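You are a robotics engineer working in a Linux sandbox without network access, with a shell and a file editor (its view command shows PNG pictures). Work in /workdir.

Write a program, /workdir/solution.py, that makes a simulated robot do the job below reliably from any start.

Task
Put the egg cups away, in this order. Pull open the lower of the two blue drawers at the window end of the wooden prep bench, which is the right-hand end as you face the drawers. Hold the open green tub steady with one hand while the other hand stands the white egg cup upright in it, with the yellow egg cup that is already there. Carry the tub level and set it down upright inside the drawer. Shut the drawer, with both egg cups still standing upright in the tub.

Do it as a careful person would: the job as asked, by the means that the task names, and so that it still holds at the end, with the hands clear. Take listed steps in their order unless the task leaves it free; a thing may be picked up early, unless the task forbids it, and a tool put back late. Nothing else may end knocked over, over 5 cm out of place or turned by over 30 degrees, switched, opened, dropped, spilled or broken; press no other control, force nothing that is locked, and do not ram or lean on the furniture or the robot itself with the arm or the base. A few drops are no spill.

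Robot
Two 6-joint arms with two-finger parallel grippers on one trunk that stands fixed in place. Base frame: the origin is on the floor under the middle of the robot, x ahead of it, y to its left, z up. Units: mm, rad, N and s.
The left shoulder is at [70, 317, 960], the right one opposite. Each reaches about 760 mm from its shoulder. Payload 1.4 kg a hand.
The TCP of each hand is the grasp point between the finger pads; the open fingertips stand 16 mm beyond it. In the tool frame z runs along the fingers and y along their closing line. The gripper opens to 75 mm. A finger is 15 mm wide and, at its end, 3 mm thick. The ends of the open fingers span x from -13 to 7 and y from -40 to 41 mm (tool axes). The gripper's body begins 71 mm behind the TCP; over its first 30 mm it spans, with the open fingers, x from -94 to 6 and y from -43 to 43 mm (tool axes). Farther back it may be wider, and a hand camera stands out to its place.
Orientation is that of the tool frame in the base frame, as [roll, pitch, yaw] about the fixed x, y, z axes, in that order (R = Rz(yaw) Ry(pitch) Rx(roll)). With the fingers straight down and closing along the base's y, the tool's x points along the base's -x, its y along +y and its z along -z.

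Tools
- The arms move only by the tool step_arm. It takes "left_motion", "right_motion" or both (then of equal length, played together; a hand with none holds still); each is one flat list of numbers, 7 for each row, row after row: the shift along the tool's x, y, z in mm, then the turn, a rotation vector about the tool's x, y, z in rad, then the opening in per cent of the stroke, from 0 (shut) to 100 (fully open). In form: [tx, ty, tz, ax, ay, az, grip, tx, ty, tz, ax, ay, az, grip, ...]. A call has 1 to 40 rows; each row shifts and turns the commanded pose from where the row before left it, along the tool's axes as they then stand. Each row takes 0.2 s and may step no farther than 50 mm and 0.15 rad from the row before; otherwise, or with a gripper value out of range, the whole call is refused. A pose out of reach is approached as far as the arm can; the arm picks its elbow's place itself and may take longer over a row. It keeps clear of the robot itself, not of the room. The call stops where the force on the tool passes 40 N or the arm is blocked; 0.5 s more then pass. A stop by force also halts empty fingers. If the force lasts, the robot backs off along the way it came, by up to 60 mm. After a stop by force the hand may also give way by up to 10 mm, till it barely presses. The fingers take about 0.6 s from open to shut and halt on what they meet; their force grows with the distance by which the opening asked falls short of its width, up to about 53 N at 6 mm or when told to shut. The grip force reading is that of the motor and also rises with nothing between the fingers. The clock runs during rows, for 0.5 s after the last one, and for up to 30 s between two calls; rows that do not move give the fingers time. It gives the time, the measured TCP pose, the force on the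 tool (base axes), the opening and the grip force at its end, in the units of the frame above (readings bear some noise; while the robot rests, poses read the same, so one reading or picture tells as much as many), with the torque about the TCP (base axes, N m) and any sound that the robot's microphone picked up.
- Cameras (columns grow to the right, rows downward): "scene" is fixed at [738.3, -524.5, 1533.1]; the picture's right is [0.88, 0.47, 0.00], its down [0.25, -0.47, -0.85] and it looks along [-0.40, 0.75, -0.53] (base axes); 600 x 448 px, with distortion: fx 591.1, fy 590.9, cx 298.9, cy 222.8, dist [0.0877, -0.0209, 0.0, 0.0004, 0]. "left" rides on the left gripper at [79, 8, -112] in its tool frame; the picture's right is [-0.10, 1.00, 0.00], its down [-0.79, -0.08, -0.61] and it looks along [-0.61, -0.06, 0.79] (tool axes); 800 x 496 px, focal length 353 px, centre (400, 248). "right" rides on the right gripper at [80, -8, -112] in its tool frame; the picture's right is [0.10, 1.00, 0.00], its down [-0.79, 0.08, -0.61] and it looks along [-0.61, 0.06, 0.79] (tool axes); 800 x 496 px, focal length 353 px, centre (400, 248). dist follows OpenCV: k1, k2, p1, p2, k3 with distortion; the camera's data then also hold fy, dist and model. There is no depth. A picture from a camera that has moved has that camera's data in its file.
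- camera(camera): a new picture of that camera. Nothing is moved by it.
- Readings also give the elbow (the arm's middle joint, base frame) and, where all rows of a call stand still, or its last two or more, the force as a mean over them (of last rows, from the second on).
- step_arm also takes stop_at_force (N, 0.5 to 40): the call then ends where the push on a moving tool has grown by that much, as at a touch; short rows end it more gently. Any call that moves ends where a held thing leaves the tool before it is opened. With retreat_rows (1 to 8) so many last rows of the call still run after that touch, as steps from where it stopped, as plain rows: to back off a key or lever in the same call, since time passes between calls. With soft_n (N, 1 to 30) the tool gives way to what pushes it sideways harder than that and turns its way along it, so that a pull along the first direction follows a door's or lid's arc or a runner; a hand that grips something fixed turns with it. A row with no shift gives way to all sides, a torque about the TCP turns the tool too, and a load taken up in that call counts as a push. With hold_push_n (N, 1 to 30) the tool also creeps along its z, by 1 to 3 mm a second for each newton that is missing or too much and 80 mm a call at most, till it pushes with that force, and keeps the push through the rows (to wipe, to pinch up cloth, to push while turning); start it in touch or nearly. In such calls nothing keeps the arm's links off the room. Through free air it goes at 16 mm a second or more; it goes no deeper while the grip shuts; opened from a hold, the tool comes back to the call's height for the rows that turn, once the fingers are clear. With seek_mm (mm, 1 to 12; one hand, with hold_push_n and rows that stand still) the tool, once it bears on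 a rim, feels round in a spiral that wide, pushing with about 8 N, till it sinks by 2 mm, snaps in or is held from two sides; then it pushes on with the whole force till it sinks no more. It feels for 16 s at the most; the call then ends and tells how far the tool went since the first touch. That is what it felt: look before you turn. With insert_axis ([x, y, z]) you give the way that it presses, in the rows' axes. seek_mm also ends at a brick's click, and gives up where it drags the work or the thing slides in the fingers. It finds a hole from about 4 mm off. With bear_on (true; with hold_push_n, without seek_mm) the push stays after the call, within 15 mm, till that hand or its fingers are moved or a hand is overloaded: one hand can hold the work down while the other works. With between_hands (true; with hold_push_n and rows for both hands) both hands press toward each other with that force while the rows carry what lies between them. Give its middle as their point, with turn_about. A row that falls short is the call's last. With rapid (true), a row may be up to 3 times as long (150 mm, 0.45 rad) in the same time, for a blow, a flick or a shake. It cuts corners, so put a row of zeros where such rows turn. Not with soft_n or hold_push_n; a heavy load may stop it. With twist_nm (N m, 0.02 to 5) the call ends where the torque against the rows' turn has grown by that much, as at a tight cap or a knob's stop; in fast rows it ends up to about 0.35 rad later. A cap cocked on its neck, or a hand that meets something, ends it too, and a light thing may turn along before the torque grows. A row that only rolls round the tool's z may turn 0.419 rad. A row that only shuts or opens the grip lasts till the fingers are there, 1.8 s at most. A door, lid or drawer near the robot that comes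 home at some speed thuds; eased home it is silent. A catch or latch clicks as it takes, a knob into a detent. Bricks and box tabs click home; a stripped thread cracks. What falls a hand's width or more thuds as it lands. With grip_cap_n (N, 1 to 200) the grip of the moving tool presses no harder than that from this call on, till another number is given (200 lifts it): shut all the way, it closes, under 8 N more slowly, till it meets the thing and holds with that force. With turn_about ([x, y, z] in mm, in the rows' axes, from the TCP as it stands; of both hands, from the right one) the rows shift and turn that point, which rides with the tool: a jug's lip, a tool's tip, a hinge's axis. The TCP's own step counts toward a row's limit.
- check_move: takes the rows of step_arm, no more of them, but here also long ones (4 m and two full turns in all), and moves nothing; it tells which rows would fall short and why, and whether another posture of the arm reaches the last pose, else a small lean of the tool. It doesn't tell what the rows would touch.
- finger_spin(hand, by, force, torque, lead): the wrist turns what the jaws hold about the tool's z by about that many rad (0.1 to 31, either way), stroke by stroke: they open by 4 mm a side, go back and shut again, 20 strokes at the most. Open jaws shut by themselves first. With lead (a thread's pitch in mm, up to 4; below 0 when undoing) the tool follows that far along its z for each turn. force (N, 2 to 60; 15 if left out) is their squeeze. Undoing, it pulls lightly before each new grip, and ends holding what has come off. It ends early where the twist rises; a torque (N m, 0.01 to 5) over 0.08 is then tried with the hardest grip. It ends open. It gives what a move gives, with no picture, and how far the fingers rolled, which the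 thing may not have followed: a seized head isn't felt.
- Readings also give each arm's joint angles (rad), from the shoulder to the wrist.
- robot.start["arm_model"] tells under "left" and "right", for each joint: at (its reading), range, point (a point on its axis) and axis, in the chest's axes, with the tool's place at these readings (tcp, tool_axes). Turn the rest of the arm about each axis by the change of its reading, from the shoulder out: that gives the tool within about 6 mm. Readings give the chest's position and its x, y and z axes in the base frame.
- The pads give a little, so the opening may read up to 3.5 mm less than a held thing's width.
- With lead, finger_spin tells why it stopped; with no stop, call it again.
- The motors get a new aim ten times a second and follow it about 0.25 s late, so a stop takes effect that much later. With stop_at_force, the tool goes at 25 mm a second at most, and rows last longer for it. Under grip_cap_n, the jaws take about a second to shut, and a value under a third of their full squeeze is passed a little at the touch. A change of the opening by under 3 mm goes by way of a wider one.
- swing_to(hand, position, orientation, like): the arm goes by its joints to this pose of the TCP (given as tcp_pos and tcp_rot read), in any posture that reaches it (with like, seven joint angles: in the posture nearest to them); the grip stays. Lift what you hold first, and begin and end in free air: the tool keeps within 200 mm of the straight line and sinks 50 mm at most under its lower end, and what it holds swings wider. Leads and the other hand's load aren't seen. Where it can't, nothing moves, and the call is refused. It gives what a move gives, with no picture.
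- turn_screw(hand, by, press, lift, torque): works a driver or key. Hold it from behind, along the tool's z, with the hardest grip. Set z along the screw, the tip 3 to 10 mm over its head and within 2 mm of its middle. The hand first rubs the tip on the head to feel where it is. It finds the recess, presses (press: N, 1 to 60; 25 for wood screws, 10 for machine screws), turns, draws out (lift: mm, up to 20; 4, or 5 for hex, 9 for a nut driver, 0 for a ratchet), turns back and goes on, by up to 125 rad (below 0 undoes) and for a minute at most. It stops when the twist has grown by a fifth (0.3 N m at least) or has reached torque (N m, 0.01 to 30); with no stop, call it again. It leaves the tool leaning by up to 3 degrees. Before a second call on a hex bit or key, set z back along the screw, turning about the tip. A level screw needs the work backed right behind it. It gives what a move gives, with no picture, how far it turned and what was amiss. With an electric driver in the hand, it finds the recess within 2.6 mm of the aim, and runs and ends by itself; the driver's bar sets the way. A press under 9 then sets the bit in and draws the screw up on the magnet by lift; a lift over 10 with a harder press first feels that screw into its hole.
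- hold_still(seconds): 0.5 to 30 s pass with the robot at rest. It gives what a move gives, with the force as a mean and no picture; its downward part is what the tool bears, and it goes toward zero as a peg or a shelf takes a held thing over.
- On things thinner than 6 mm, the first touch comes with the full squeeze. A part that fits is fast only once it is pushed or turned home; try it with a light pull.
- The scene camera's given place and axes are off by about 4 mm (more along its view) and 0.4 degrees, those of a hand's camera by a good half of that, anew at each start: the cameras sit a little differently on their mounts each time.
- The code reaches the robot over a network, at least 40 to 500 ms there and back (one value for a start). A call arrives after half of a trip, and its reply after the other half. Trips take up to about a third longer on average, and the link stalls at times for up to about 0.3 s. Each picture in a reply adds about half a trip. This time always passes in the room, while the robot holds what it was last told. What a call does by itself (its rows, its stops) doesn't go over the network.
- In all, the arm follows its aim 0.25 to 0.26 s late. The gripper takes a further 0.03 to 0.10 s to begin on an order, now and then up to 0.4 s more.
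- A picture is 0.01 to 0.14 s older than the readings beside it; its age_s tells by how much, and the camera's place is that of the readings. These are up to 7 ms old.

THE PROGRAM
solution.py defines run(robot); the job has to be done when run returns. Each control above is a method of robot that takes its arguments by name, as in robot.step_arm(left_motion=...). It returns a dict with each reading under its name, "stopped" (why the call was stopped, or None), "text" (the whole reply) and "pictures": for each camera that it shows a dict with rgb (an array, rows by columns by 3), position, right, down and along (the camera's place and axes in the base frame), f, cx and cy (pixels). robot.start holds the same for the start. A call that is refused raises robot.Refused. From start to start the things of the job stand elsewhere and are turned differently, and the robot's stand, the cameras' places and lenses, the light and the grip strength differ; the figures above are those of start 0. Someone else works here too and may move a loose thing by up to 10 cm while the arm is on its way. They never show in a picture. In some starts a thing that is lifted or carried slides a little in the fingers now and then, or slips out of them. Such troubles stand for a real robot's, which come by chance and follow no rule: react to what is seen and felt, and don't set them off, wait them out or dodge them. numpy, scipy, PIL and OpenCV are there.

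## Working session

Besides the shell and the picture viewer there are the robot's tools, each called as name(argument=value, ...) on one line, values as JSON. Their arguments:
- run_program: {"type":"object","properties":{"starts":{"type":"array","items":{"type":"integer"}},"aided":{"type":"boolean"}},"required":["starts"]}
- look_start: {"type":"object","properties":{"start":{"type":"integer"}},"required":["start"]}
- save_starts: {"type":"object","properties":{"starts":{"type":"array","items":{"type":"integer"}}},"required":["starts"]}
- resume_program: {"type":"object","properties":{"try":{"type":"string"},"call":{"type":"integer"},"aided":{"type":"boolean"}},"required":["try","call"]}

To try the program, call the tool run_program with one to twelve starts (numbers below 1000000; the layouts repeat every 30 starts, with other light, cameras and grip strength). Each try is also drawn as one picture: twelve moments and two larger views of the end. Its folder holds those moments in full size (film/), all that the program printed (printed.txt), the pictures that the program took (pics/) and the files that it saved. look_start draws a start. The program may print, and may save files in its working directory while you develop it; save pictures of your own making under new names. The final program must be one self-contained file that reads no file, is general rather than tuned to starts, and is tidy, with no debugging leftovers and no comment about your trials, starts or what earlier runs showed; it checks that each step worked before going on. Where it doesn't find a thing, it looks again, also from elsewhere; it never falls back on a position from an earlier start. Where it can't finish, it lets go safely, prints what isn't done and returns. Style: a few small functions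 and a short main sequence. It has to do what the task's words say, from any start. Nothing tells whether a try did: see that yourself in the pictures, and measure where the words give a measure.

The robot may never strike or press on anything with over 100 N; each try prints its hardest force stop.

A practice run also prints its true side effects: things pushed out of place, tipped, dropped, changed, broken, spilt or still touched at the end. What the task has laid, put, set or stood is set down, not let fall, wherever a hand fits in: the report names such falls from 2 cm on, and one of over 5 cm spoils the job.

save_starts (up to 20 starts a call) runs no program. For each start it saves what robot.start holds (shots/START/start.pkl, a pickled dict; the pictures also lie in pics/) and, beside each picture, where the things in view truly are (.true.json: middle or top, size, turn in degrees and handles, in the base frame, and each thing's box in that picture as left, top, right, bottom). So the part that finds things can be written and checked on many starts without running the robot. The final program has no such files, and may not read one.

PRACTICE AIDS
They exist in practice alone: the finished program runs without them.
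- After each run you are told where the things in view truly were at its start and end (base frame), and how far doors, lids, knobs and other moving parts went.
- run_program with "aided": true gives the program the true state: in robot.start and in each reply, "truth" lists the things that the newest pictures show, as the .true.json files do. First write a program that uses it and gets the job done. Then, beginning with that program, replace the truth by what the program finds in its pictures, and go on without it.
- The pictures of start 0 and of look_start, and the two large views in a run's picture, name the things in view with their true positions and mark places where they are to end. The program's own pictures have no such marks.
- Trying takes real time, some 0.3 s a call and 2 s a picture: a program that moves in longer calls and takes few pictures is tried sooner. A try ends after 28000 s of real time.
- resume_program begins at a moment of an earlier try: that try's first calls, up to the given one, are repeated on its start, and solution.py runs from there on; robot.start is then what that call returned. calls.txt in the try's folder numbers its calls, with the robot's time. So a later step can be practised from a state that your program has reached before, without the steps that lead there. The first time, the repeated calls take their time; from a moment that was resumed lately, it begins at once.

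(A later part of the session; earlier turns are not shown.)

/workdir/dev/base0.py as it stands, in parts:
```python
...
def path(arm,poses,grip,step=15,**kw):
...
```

```bash
cd /workdir; cat runs/058_start3000/printed.txt; ls runs/058_start3000 runs/058_start3000/pics; cat dev/lastpics.py; cat dev/mont.py; cat runs/058_start3000/calls.txt | cut -c1-200 | tail -120
```

```text
Trying again: the tub has slid in the fingers
Trying again: an egg cup had fallen over in the tub
Trying again: an egg cup had fallen over in the tub
Trying again: an egg cup had fallen over in the tub
runs/058_start3000:
calls.txt
film
film.png
pics
printed.txt
solution.py

runs/058_start3000/pics:
000_left.json
000_left.png
000_right.json
000_right.png
000_scene.json
000_scene.png
004_left.json
004_left.png
005_right.json
005_right.png
008_left.json
008_left.png
010_left.json
010_left.png
024_left.json
024_left.png
037_scene.json
037_scene.png
039_left.json
039_left.png
043_left.json
043_left.png
052_left.json
052_left.png
071_scene.json
071_scene.png
073_left.json
073_left.png
076_left.json
076_left.png
083_left.json
083_left.png
087_left.json
087_left.png
089_right.json
089_right.png
094_right.json
094_right.png
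097_right.json
097_right.png
106_right.json
106_right.png
109_left.json
109_left.png
111_left.json
111_left.png
114_left.json
114_left.png
117_left.json
117_left.png
124_left.json
124_left.png
136_left.json
136_left.png
141_right.json
141_right.png
156_left.json
156_left.png
165_left.json
165_left.png
177_left.json
177_left.png
189_left.json
189_left.png
193_left.json
193_left.png
204_left.json
204_left.png
214_left.json
214_left.png
import sys, glob, os
import cv2, numpy as np
dirs = sorted(d for pat in sys.argv[1:] for d in glob.glob('runs/' + pat))
tiles = []
for d in dirs:
    pics = sorted(glob.glob(d + '/pics/*.png'))
    best = None
    # the last picture in which the green tub is large
    for p in reversed(pics):
        if 'scene' in p: continue
        im = cv2.imread(p)
        hsv = cv2.cvtColor(im, cv2.COLOR_BGR2HSV)
        m = ((hsv[..., 0] > 65) & (hsv[..., 0] < 92) & (hsv[..., 1] > 90) & (hsv[..., 2] > 25)).astype(np.uint8)
        n, lab, st, cen = cv2.connectedComponentsWithStats(m)
        if n > 1:
            k = 1 + st[1:, 4].argmax()
            if st[k, 4] > 14000:
                best = p, im, st[k]
                break
    if best is None: continue
    p, im, (x, y, w, h, a) = best
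    cx, cy = x + w // 2, y + h // 2
    im = cv2.copyMakeBorder(im, 200, 200, 200, 200, cv2.BORDER_CONSTANT)
    t = im[cy + 200 - 140: cy + 200 + 140, cx + 200 - 160: cx + 200 + 160].copy()
    cv2.putText(t, d.split('start')[-1] + ' ' + os.path.basename(p)[:-4], (4, 16), 0, 0.55, (0, 0, 255), 2)
    tiles.append(t)
while len(tiles) % 4: tiles.append(np.zeros_like(tiles[0]))
cv2.imwrite('dev/m.png', np.vstack([np.hstack(tiles[i:i + 4]) for i in range(0, len(tiles), 4)]))
import sys, cv2, numpy as np
run=sys.argv[1]; cols=int(sys.argv[2]); sc=float(sys.argv[3])
ims=[]
import glob
for n in sys.argv[4:]:
    f=glob.glob(f'{run}/pics/{n}*.png')[0] if not n.endswith('.png') else n
    im=cv2.imread(f); im=cv2.resize(im,(int(800*sc),int(496*sc)),interpolation=cv2.INTER_AREA)
    cv2.putText(im,n[-20:],(5,18),0,0.6,(0,0,255),2); ims.append(im)
while len(ims)%cols: ims.append(np.zeros_like(ims[0]))
cv2.imwrite('dev/m.png',np.vstack([np.hstack(ims[i:i+cols]) for i in range(0,len(ims),cols)]))
59 122.2 s step_arm
60 123.3 s step_arm
61 124.9 s step_arm
62 126.8 s step_arm
63 127.8 s step_arm
64 128.0 s camera
65 134.6 s step_arm
66 135.7 s step_arm
67 135.8 s camera
68 140.2 s step_arm
69 140.3 s camera
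70 145.4 s step_arm
71 146.4 s step_arm
72 150.1 s step_arm
73 150.3 s camera
74 153.5 s step_arm
75 153.7 s camera
76 157.2 s step_arm
77 158.3 s step_arm
78 159.9 s step_arm
79 161.6 s step_arm
80 164.8 s step_arm
81 167.9 s step_arm
82 173.0 s step_arm
83 173.1 s camera
84 177.2 s step_arm
85 177.3 s camera
86 183.2 s step_arm
87 183.3 s camera
88 187.5 s step_arm
89 187.7 s camera
90 190.0 s step_arm
91 191.0 s step_arm
92 191.2 s camera
93 194.0 s step_arm
94 195.1 s step_arm
95 197.8 s step_arm
96 206.7 s step_arm
97 207.8 s step_arm
98 207.9 s camera
99 211.6 s step_arm
100 213.4 s step_arm
101 215.3 s step_arm
102 217.1 s step_arm
103 219.0 s step_arm
104 220.8 s step_arm
105 222.9 s step_arm
106 225.6 s step_arm
107 227.7 s step_arm
108 227.8 s camera
109 232.7 s step_arm
110 238.3 s step_arm
111 240.2 s step_arm
112 240.4 s camera
113 243.0 s step_arm
114 244.9 s step_arm
115 246.7 s step_arm
116 248.6 s step_arm
117 250.4 s step_arm
118 252.3 s step_arm
119 253.9 s step_arm
120 256.6 s step_arm
121 258.9 s step_arm
122 264.9 s step_arm
123 268.0 s step_arm
124 270.7 s step_arm
125 270.8 s camera
126 278.1 s step_arm
127 281.5 s step_arm
128 284.0 s step_arm
129 285.0 s step_arm
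130 288.5 s step_arm
131 291.0 s step_arm
132 293.2 s step_arm
133 293.4 s camera
134 300.5 s step_arm
135 303.8 s step_arm
136 304.8 s step_arm
137 307.5 s step_arm
138 311.2 s step_arm
139 313.6 s step_arm
140 315.9 s step_arm
141 318.4 s step_arm
142 320.8 s step_arm
143 320.9 s camera
144 328.3 s step_arm
145 331.5 s step_arm
146 332.6 s step_arm
147 335.1 s step_arm
148 336.1 s step_arm
149 337.2 s step_arm
150 340.8 s step_arm
151 341.9 s step_arm
152 344.3 s step_arm
153 346.8 s step_arm
154 346.9 s camera
155 355.1 s step_arm
156 359.0 s step_arm
157 359.2 s camera
158 362.1 s step_arm
159 364.4 s step_arm
160 366.2 s step_arm
161 369.7 s step_arm
162 371.6 s step_arm
163 373.2 s step_arm
164 375.5 s step_arm
165 378.4 s step_arm
166 381.7 s step_arm
167 381.8 s camera
168 384.9 s step_arm
169 387.2 s step_arm
170 388.8 s step_arm
171 397.6 s step_arm
172 399.3 s step_arm
173 400.4 s step_arm
174 402.0 s step_arm
175 404.5 s step_arm
176 404.6 s camera
177 408.4 s step_arm
178 411.3 s step_arm
```

View /workdir/runs/058_start3000/film.png

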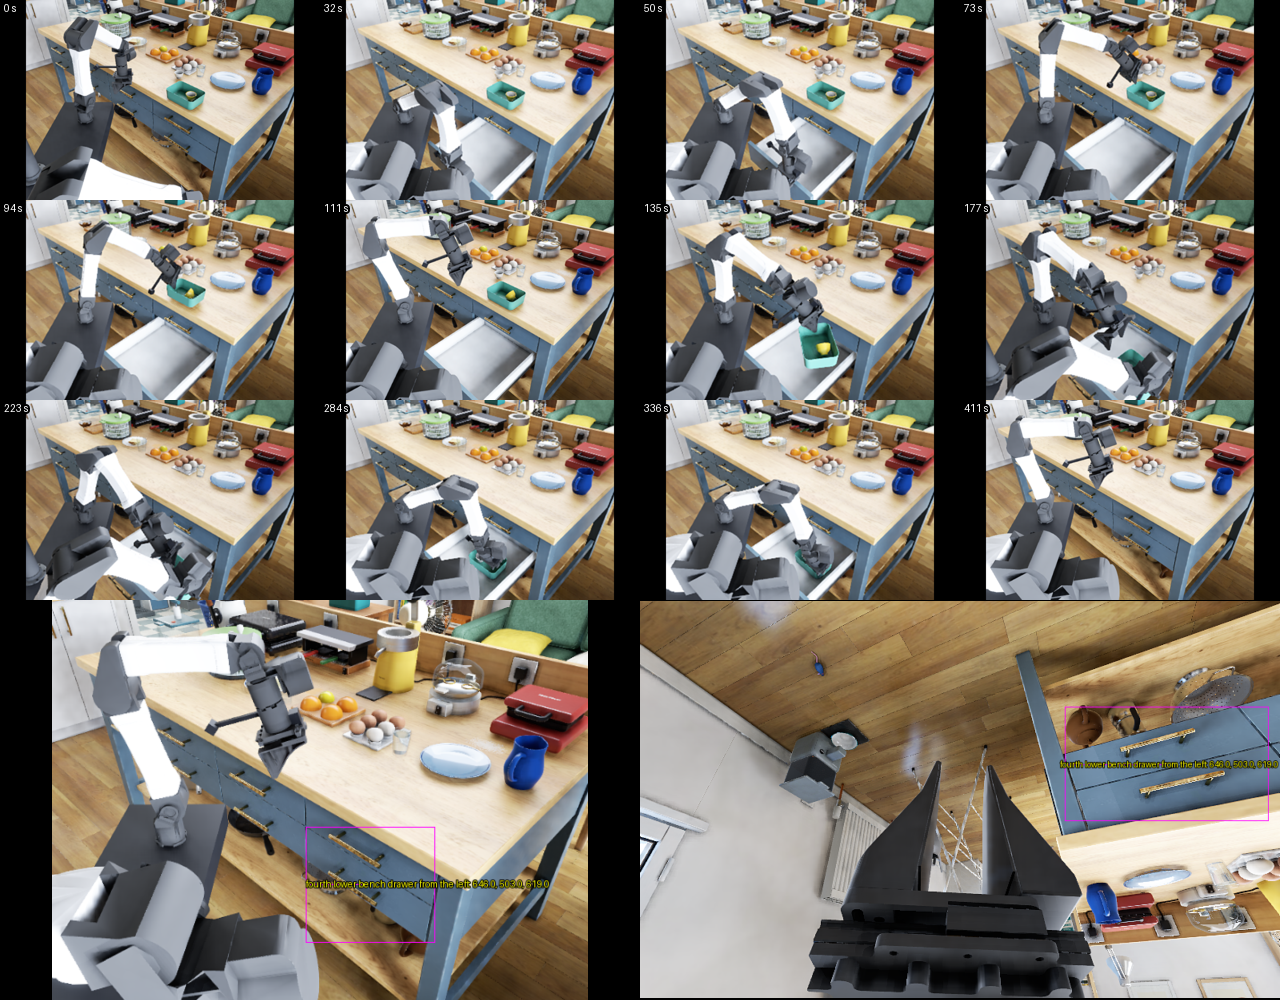

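```bash
cd /workdir; python dev/mont.py runs/058_start3000 3 0.66 043 052 136 156 165 177 189 193 204
```

```text
(no output)
```

View /workdir/dev/m.png

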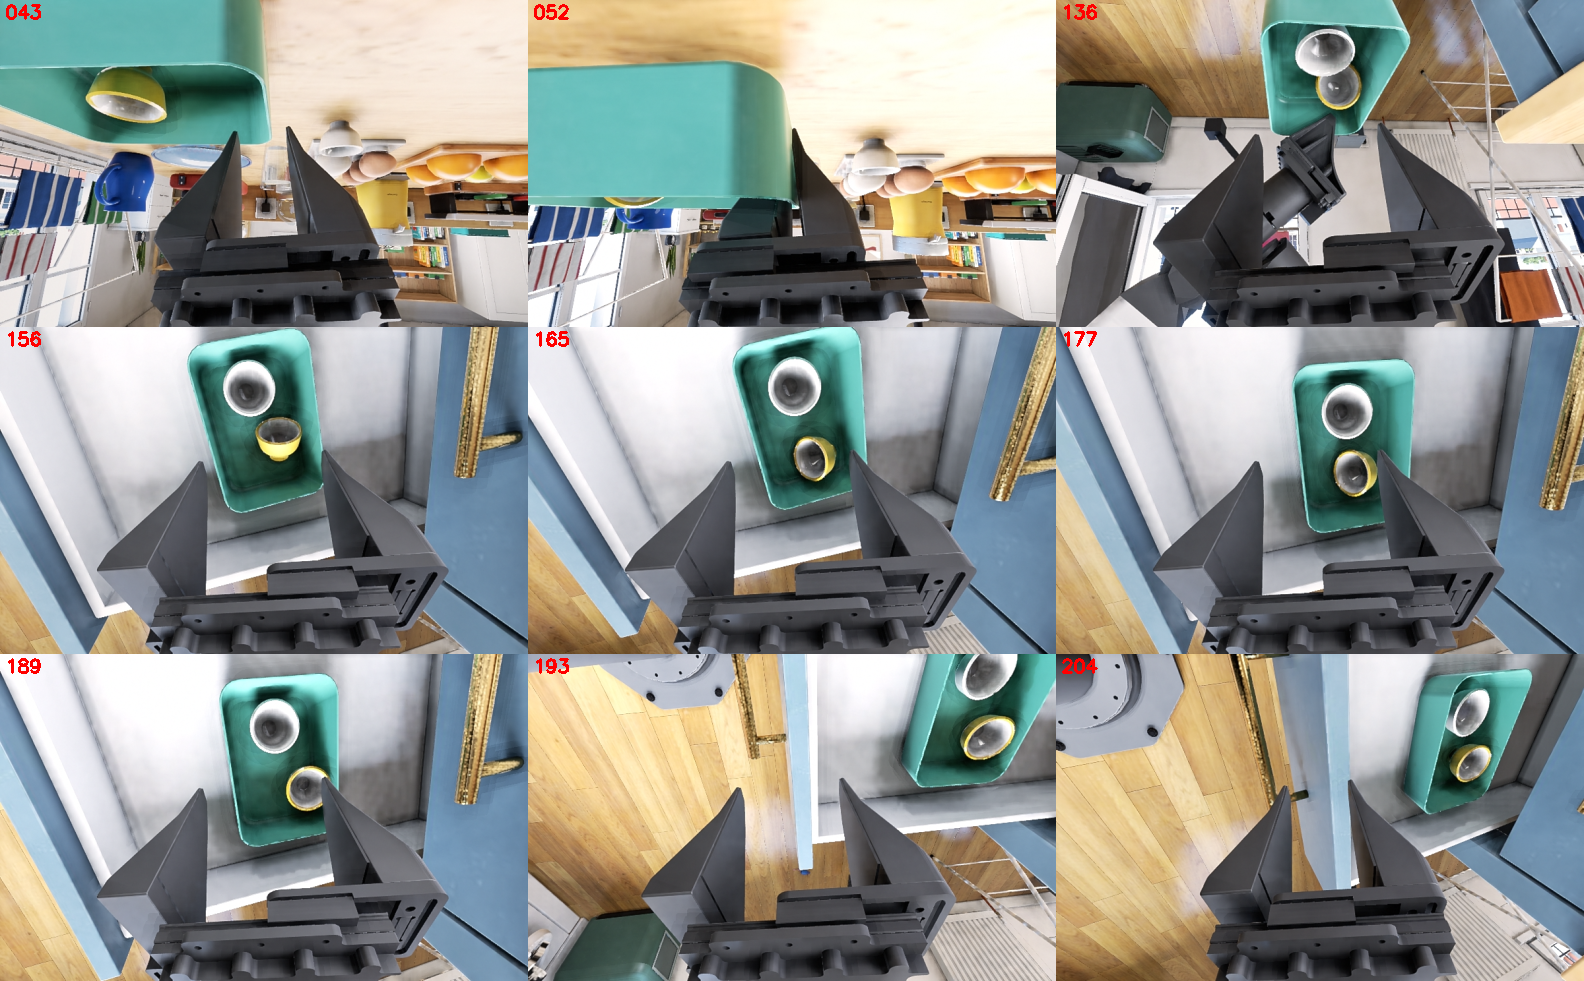

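```bash
cd /workdir; cat dev/lastpics2.py | head -30; python dev/lastpics.py '058*'
```

```text
import sys, glob, os
import cv2, numpy as np
dirs = sorted(d for pat in sys.argv[1:] for d in glob.glob('runs/' + pat))
tiles = []
for d in dirs:
    pics = sorted(glob.glob(d + '/pics/*.png'))
    best = None; skip = 1
    # the last picture in which the green tub is large
    for p in reversed(pics):
        if 'scene' in p: continue
        im = cv2.imread(p)
        hsv = cv2.cvtColor(im, cv2.COLOR_BGR2HSV)
        m = ((hsv[..., 0] > 65) & (hsv[..., 0] < 92) & (hsv[..., 1] > 90) & (hsv[..., 2] > 25)).astype(np.uint8)
        n, lab, st, cen = cv2.connectedComponentsWithStats(m)
        if n > 1:
            k = 1 + st[1:, 4].argmax()
            if st[k, 4] > 14000:
                if skip:
                    skip -= 1
                    continue
                best = p, im, st[k]
                break
    if best is None: continue
    p, im, (x, y, w, h, a) = best
    cx, cy = x + w // 2, y + h // 2
    im = cv2.copyMakeBorder(im, 200, 200, 200, 200, cv2.BORDER_CONSTANT)
    t = im[cy + 200 - 140: cy + 200 + 140, cx + 200 - 160: cx + 200 + 160].copy()
    cv2.putText(t, d.split('start')[-1] + ' ' + os.path.basename(p)[:-4], (4, 16), 0, 0.55, (0, 0, 255), 2)
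    tiles.append(t)
while len(tiles) % 6: tiles.append(np.zeros_like(tiles[0]))
```

View /workdir/dev/m.png

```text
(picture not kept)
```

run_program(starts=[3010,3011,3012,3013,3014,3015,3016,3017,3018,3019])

```text
start 3010: the program ran to its end; ended at 298 s after 135 calls; force stops 0; side effects: none; picture: runs/059_start3010/film.png
truly, at the start (base frame, mm): fourth lower bench drawer from the left middle [762.0, -151.0, 619.0], slid to 0.0 (shut 0.0, open 405.0); egg cup middle [698.0, 172.0, 898.0], turned 119.0 degrees; laundry pod tub middle [620.0, -130.0, 907.0], turned 90.0 degrees; pod tub top [620.0, -130.0, 884.0], turned 90.0 degrees; egg cup middle [635.0, -155.0, 902.0], turned 90.0 degrees; third upper bench drawer from the left middle [763.0, 283.0, 754.0], slid to 0.0 (shut 0.0, open 405.0); fourth upper bench drawer from the left middle [763.0, -151.0, 754.0], slid to 0.0 (shut 0.0, open 405.0)
truly, at the end (base frame, mm): fourth lower bench drawer from the left middle [762.0, -151.0, 619.0], slid to -0.0 (shut 0.0, open 405.0); egg cup middle [812.0, -124.0, 620.0], turned 46.0 degrees; laundry pod tub middle [812.0, -167.0, 625.0], turned 87.0 degrees
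truly, parts that move: fourth lower bench drawer from the left slides from 0 (shut) to 405 (open) mm: 0 at the start, 0 to 341.8 on the way, -0 at the end; third upper bench drawer from the left slides from 0 (shut) to 405 (open) mm: 0 at the start, 0 to 0 on the way, 0 at the end; fourth upper bench drawer from the left slides from 0 (shut) to 405 (open) mm: 0 at the start, 0 to 0 on the way, 0 at the end
Trying again: the white egg cup is not where it was

start 3011: the program ran to its end; ended at 301 s after 128 calls; force stops 0; side effects: none; picture: runs/059_start3011/film.png
truly, at the start (base frame, mm): fourth lower bench drawer from the left middle [681.0, 467.0, 619.0], slid to 0.0 (shut 0.0, open 405.0); egg cup middle [458.0, 583.0, 898.0], turned 92.0 degrees; laundry pod tub middle [566.0, 382.0, 907.0], turned 135.0 degrees; pod tub top [566.0, 382.0, 884.0], turned 135.0 degrees; third upper bench drawer from the left middle [374.0, 775.0, 754.0], slid to 0.0 (shut 0.0, open 405.0); third lower bench drawer from the left middle [374.0, 774.0, 619.0], slid to -0.0 (shut 0.0, open 405.0); egg middle [557.0, 723.0, 913.0], turned -39.0 degrees; orange half middle [484.0, 849.0, 911.0], turned 135.0 degrees
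truly, at the end (base frame, mm): fourth lower bench drawer from the left middle [681.0, 467.0, 619.0], slid to -0.0 (shut 0.0, open 405.0)
truly, parts that move: fourth lower bench drawer from the left slides from 0 (shut) to 405 (open) mm: 0 at the start, 0 to 383.2 on the way, -0 at the end; third upper bench drawer from the left slides from 0 (shut) to 405 (open) mm: 0 at the start, 0 to 0 on the way, 0 at the end; third lower bench drawer from the left slides from 0 (shut) to 405 (open) mm: -0 at the start, -0 to -0 on the way, -0 at the end; fourth upper bench drawer from the left slides from 0 (shut) to 405 (open) mm: 0 at the start, 0 to 0 on the way, 0 at the end

start 3012: the program ran to its end; ended at 266 s after 112 calls; force stops 0; side effects: none; picture: runs/059_start3012/film.png
truly, at the start (base frame, mm): fourth lower bench drawer from the left middle [762.0, -51.0, 619.0], slid to 0.0 (shut 0.0, open 405.0); egg cup middle [627.0, 179.0, 898.0], turned -3.0 degrees; laundry pod tub middle [620.0, -30.0, 907.0], turned 90.0 degrees; pod tub top [620.0, -30.0, 884.0], turned 90.0 degrees; egg cup middle [635.0, -55.0, 902.0], turned 90.0 degrees; third upper bench drawer from the left middle [763.0, 383.0, 754.0], slid to 0.0 (shut 0.0, open 405.0)
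truly, at the end (base frame, mm): fourth lower bench drawer from the left middle [762.0, -51.0, 619.0], slid to 0.2 (shut 0.0, open 405.0); egg cup middle [793.0, -17.0, 620.0], turned -78.0 degrees; laundry pod tub middle [798.0, -58.0, 625.0], turned 88.0 degrees
truly, parts that move: fourth lower bench drawer from the left slides from 0 (shut) to 405 (open) mm: 0 at the start, 0 to 343.8 on the way, 0.2 at the end; third upper bench drawer from the left slides from 0 (shut) to 405 (open) mm: 0 at the start, 0 to 0 on the way, 0 at the end; fourth upper bench drawer from the left slides from 0 (shut) to 405 (open) mm: 0 at the start, 0 to 0 on the way, 0 at the end

start 3013: the program ran to its end; ended at 281 s after 124 calls; force stops 0; side effects: none; picture: runs/059_start3013/film.png
truly, at the start (base frame, mm): fourth lower bench drawer from the left middle [610.0, 538.0, 619.0], slid to 0.0 (shut 0.0, open 405.0); egg cup middle [486.0, 626.0, 898.0], turned 172.0 degrees; laundry pod tub middle [495.0, 454.0, 907.0], turned 135.0 degrees; pod tub top [495.0, 454.0, 884.0], turned 135.0 degrees; egg cup middle [524.0, 446.0, 902.0], turned 135.0 degrees; third upper bench drawer from the left middle [304.0, 845.0, 754.0], slid to 0.0 (shut 0.0, open 405.0); egg middle [486.0, 793.0, 913.0], turned -39.0 degrees; egg middle [536.0, 744.0, 913.0], turned -37.0 degrees; third lower bench drawer from the left middle [303.0, 845.0, 619.0], slid to -0.0 (shut 0.0, open 405.0)
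truly, at the end (base frame, mm): fourth lower bench drawer from the left middle [610.0, 538.0, 619.0], slid to -0.0 (shut 0.0, open 405.0)
truly, parts that move: fourth lower bench drawer from the left slides from 0 (shut) to 405 (open) mm: 0 at the start, 0 to 349.7 on the way, -0 at the end; third upper bench drawer from the left slides from 0 (shut) to 405 (open) mm: 0 at the start, 0 to 0 on the way, 0 at the end; third lower bench drawer from the left slides from 0 (shut) to 405 (open) mm: -0 at the start, -0 to -0 on the way, -0 at the end; fourth upper bench drawer from the left slides from 0 (shut) to 405 (open) mm: 0 at the start, 0 to 0 on the way, 0 at the end

start 3014: the program ran to its end; ended at 288 s after 120 calls; force stops 0; side effects: none; picture: runs/059_start3014/film.png
truly, at the start (base frame, mm): fourth lower bench drawer from the left middle [575.0, 503.0, 619.0], slid to 0.0 (shut 0.0, open 405.0); egg cup middle [477.0, 556.0, 898.0], turned -39.0 degrees; laundry pod tub middle [460.0, 417.0, 907.0], turned 135.0 degrees; pod tub top [460.0, 417.0, 884.0], turned 135.0 degrees; third upper bench drawer from the left middle [268.0, 810.0, 754.0], slid to 0.0 (shut 0.0, open 405.0); egg cup middle [488.0, 410.0, 902.0], turned 135.0 degrees; egg middle [451.0, 758.0, 913.0], turned -39.0 degrees; egg middle [500.0, 708.0, 913.0], turned -37.0 degrees; third lower bench drawer from the left middle [268.0, 810.0, 619.0], slid to -0.0 (shut 0.0, open 405.0); orange half middle [378.0, 884.0, 911.0], turned 135.0 degrees; egg middle [490.0, 797.0, 913.0], turned -30.0 degrees; egg tray middle [516.0, 771.0, 888.0], turned 135.0 degrees; water measure middle [569.0, 648.0, 918.0], turned 135.0 degrees; egg middle [539.0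, 748.0, 913.0], turned -41.0 degrees; fourth upper bench drawer from the left middle [575.0, 503.0, 754.0], slid to 0.0 (shut 0.0, open 405.0); orange half middle [309.0, 952.0, 911.0], turned 135.0 degrees
truly, at the end (base frame, mm): fourth lower bench drawer from the left middle [575.0, 503.0, 619.0], slid to -0.0 (shut 0.0, open 405.0)
truly, parts that move: fourth lower bench drawer from the left slides from 0 (shut) to 405 (open) mm: 0 at the start, 0 to 327.7 on the way, -0 at the end; third upper bench drawer from the left slides from 0 (shut) to 405 (open) mm: 0 at the start, 0 to 0 on the way, 0 at the end; third lower bench drawer from the left slides from 0 (shut) to 405 (open) mm: -0 at the start, -0 to -0 on the way, -0 at the end; fourth upper bench drawer from the left slides from 0 (shut) to 405 (open) mm: 0 at the start, 0 to 0 on the way, 0 at the end

start 3015: the program ran to its end; ended at 276 s after 108 calls; force stops 0; side effects: none; picture: runs/059_start3015/film.png
truly, at the start (base frame, mm): fourth lower bench drawer from the left middle [762.0, -101.0, 619.0], slid to 0.0 (shut 0.0, open 405.0); egg cup middle [672.0, 160.0, 898.0], turned -51.0 degrees; laundry pod tub middle [620.0, -80.0, 907.0], turned 90.0 degrees; pod tub top [620.0, -80.0, 884.0], turned 90.0 degrees; egg cup middle [635.0, -105.0, 902.0], turned 90.0 degrees; third upper bench drawer from the left middle [763.0, 333.0, 754.0], slid to 0.0 (shut 0.0, open 405.0); fourth upper bench drawer from the left middle [763.0, -101.0, 754.0], slid to 0.0 (shut 0.0, open 405.0)
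truly, at the end (base frame, mm): fourth lower bench drawer from the left middle [762.0, -101.0, 619.0], slid to -0.0 (shut 0.0, open 405.0); egg cup middle [809.0, -82.0, 620.0], turned -120.0 degrees; laundry pod tub middle [809.0, -121.0, 625.0], turned 89.0 degrees
truly, parts that move: fourth lower bench drawer from the left slides from 0 (shut) to 405 (open) mm: 0 at the start, 0 to 349.4 on the way, -0 at the end; third upper bench drawer from the left slides from 0 (shut) to 405 (open) mm: 0 at the start, 0 to 0 on the way, 0 at the end; fourth upper bench drawer from the left slides from 0 (shut) to 405 (open) mm: 0 at the start, 0 to 0 on the way, 0 at the end

start 3016: the program ran to its end; ended at 297 s after 121 calls; force stops 0; side effects: none; picture: runs/059_start3016/film.png
truly, at the start (base frame, mm): fourth lower bench drawer from the left middle [762.0, -151.0, 619.0], slid to 0.0 (shut 0.0, open 405.0); egg cup middle [646.0, 137.0, 898.0], turned -27.0 degrees; laundry pod tub middle [620.0, -130.0, 907.0], turned 90.0 degrees; egg cup middle [635.0, -155.0, 902.0], turned 90.0 degrees; third upper bench drawer from the left middle [763.0, 283.0, 754.0], slid to 0.0 (shut 0.0, open 405.0); fourth upper bench drawer from the left middle [763.0, -151.0, 754.0], slid to 0.0 (shut 0.0, open 405.0)
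truly, at the end (base frame, mm): fourth lower bench drawer from the left middle [762.0, -151.0, 619.0], slid to -0.0 (shut 0.0, open 405.0); egg cup middle [813.0, -133.0, 620.0], turned -83.0 degrees; laundry pod tub middle [818.0, -172.0, 625.0], turned 91.0 degrees
truly, parts that move: fourth lower bench drawer from the left slides from 0 (shut) to 405 (open) mm: 0 at the start, 0 to 361.1 on the way, -0 at the end; third upper bench drawer from the left slides from 0 (shut) to 405 (open) mm: 0 at the start, 0 to 0 on the way, 0 at the end; fourth upper bench drawer from the left slides from 0 (shut) to 405 (open) mm: 0 at the start, 0 to 0 on the way, 0 at the end
Trying again: the white egg cup is not where it was

start 3017: the program ran to its end; ended at 243 s after 112 calls; force stops 0; side effects: none; picture: runs/059_start3017/film.png
truly, at the start (base frame, mm): fourth lower bench drawer from the left middle [712.0, -51.0, 619.0], slid to 0.0 (shut 0.0, open 405.0); egg cup middle [531.0, 168.0, 898.0], turned 76.0 degrees; laundry pod tub middle [570.0, -30.0, 907.0], turned 90.0 degrees; pod tub top [570.0, -30.0, 884.0], turned 90.0 degrees; egg cup middle [585.0, -55.0, 902.0], turned 90.0 degrees; third upper bench drawer from the left middle [713.0, 383.0, 754.0], slid to 0.0 (shut 0.0, open 405.0); egg middle [805.0, 217.0, 913.0], turned -84.0 degrees; third lower bench drawer from the left middle [712.0, 383.0, 619.0], slid to -0.0 (shut 0.0, open 405.0); fourth upper bench drawer from the left middle [713.0, -51.0, 754.0], slid to 0.0 (shut 0.0, open 405.0); egg middle [805.0, 147.0, 913.0], turned -82.0 degrees
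truly, at the end (base frame, mm): fourth lower bench drawer from the left middle [712.0, -51.0, 619.0], slid to 0.2 (shut 0.0, open 405.0); egg cup middle [737.0, -19.0, 620.0], turned 7.0 degrees; laundry pod tub middle [740.0, -68.0, 625.0], turned 90.0 degrees
truly, parts that move: fourth lower bench drawer from the left slides from 0 (shut) to 405 (open) mm: 0 at the start, 0 to 315.7 on the way, 0.2 at the end; third upper bench drawer from the left slides from 0 (shut) to 405 (open) mm: 0 at the start, 0 to 0 on the way, 0 at the end; third lower bench drawer from the left slides from 0 (shut) to 405 (open) mm: -0 at the start, -0 to -0 on the way, -0 at the end; fourth upper bench drawer from the left slides from 0 (shut) to 405 (open) mm: 0 at the start, 0 to 0 on the way, 0 at the end

start 3018: the program ran to its end; ended at 272 s after 109 calls; force stops 0; side effects: none; picture: runs/059_start3018/film.png
truly, at the start (base frame, mm): fourth lower bench drawer from the left middle [812.0, -101.0, 619.0], slid to 0.0 (shut 0.0, open 405.0); egg cup middle [710.0, 184.0, 898.0], turned -4.0 degrees; laundry pod tub middle [670.0, -80.0, 907.0], turned 90.0 degrees; egg cup middle [685.0, -105.0, 902.0], turned 90.0 degrees; third upper bench drawer from the left middle [813.0, 333.0, 754.0], slid to 0.0 (shut 0.0, open 405.0)
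truly, at the end (base frame, mm): fourth lower bench drawer from the left middle [812.0, -101.0, 619.0], slid to 0.3 (shut 0.0, open 405.0); egg cup middle [865.0, -90.0, 620.0], turned -83.0 degrees; laundry pod tub middle [864.0, -126.0, 625.0], turned 86.0 degrees
truly, parts that move: fourth lower bench drawer from the left slides from 0 (shut) to 405 (open) mm: 0 at the start, 0 to 352 on the way, 0.3 at the end; third upper bench drawer from the left slides from 0 (shut) to 405 (open) mm: 0 at the start, 0 to 0 on the way, 0 at the end; fourth upper bench drawer from the left slides from 0 (shut) to 405 (open) mm: 0 at the start, 0 to 0 on the way, 0 at the end

start 3019: the program ran to its end; ended at 276 s after 121 calls; force stops 0; side effects: none; picture: runs/059_start3019/film.png
truly, at the start (base frame, mm): fourth lower bench drawer from the left middle [762.0, -51.0, 619.0], slid to 0.0 (shut 0.0, open 405.0); egg cup middle [742.0, 108.0, 898.0], turned 15.0 degrees; laundry pod tub middle [620.0, -30.0, 907.0], turned 90.0 degrees; egg cup middle [635.0, -55.0, 902.0], turned 90.0 degrees; third upper bench drawer from the left middle [763.0, 383.0, 754.0], slid to 0.0 (shut 0.0, open 405.0)
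truly, at the end (base frame, mm): fourth lower bench drawer from the left middle [762.0, -51.0, 619.0], slid to 0.0 (shut 0.0, open 405.0); egg cup middle [813.0, -21.0, 620.0], turned -52.0 degrees; laundry pod tub middle [814.0, -60.0, 625.0], turned 89.0 degrees
truly, parts that move: fourth lower bench drawer from the left slides from 0 (shut) to 405 (open) mm: 0 at the start, 0 to 349.1 on the way, 0 at the end; third upper bench drawer from the left slides from 0 (shut) to 405 (open) mm: 0 at the start, 0 to 0 on the way, 0 at the end; fourth upper bench drawer from the left slides from 0 (shut) to 405 (open) mm: 0 at the start, 0 to 0 on the way, 0 at the end
```

```bash
cd /workdir; cat src/a_core.py src/b_vision.py src/c_steps.py | cmp - solution.py && cmp solution.py runs/059_start3019/solution.py && echo same
cat > dev/over.py <<'EOF'
import sys, glob, os
import cv2, numpy as np
# the picture of the stowed tub from above: the last one with the whole tub inside the frame, before the drawer is pushed
dirs = sorted(d for pat in sys.argv[1:] for d in glob.glob('runs/' + pat))
tiles = []
for d in dirs:
    found = []
    for p in sorted(glob.glob(d + '/pics/*.png'))[-7:]:
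        if 'scene' in p: continue
        im = cv2.imread(p)
        hsv = cv2.cvtColor(im, cv2.COLOR_BGR2HSV)
        m = ((hsv[..., 0] > 65) & (hsv[..., 0] < 92) & (hsv[..., 1] > 90) & (hsv[..., 2] > 25)).astype(np.uint8)
        n, lab, st, cen = cv2.connectedComponentsWithStats(m)
        if n > 1:
            k = 1 + st[1:, 4].argmax()
            if st[k, 4] > 9000:
                x, y, w, h, a = st[k]
                found.append((p, im, st[k], abs(x + w / 2 - 400)))
    if not found: continue
    p, im, (x, y, w, h, a), _ = min(found[-3:], key=lambda f: f[3])
    cx, cy = x + w // 2, y + h // 2
    im = cv2.copyMakeBorder(im, 200, 200, 200, 200, cv2.BORDER_CONSTANT)
    t = im[cy + 200 - 160: cy + 200 + 160, cx + 200 - 140: cx + 200 + 140].copy()
    cv2.putText(t, d.split('start')[-1] + ' ' + os.path.basename(p)[:-4], (4, 16), 0, 0.55, (0, 0, 255), 2)
    tiles.append(t)
while len(tiles) % 5: tiles.append(np.zeros_like(tiles[0]))
cv2.imwrite('dev/m.png', np.vstack([np.hstack(tiles[i:i + 5]) for i in range(0, len(tiles), 5)]))
EOF
python dev/over.py '058*' '059*'; for d in runs/058* runs/059*; do echo "$d: $(tr '\n' '|' < $d/printed.txt)"; done
```

```text
same
runs/058_start3000: Trying again: the tub has slid in the fingers|Trying again: an egg cup had fallen over in the tub|Trying again: an egg cup had fallen over in the tub|Trying again: an egg cup had fallen over in the tub|
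runs/058_start3001: 
runs/058_start3002: 
runs/058_start3003: 
runs/058_start3004: 
runs/058_start3005: 
runs/058_start3006: Trying again: the white egg cup is not where it was|
runs/058_start3007: 
runs/058_start3008: 
runs/058_start3009: Trying again: the white egg cup is not where it was|
runs/059_start3010: Trying again: the white egg cup is not where it was|
runs/059_start3011: 
runs/059_start3012: 
runs/059_start3013: 
runs/059_start3014: 
runs/059_start3015: 
runs/059_start3016: Trying again: the white egg cup is not where it was|
runs/059_start3017: 
runs/059_start3018: 
runs/059_start3019: 
```

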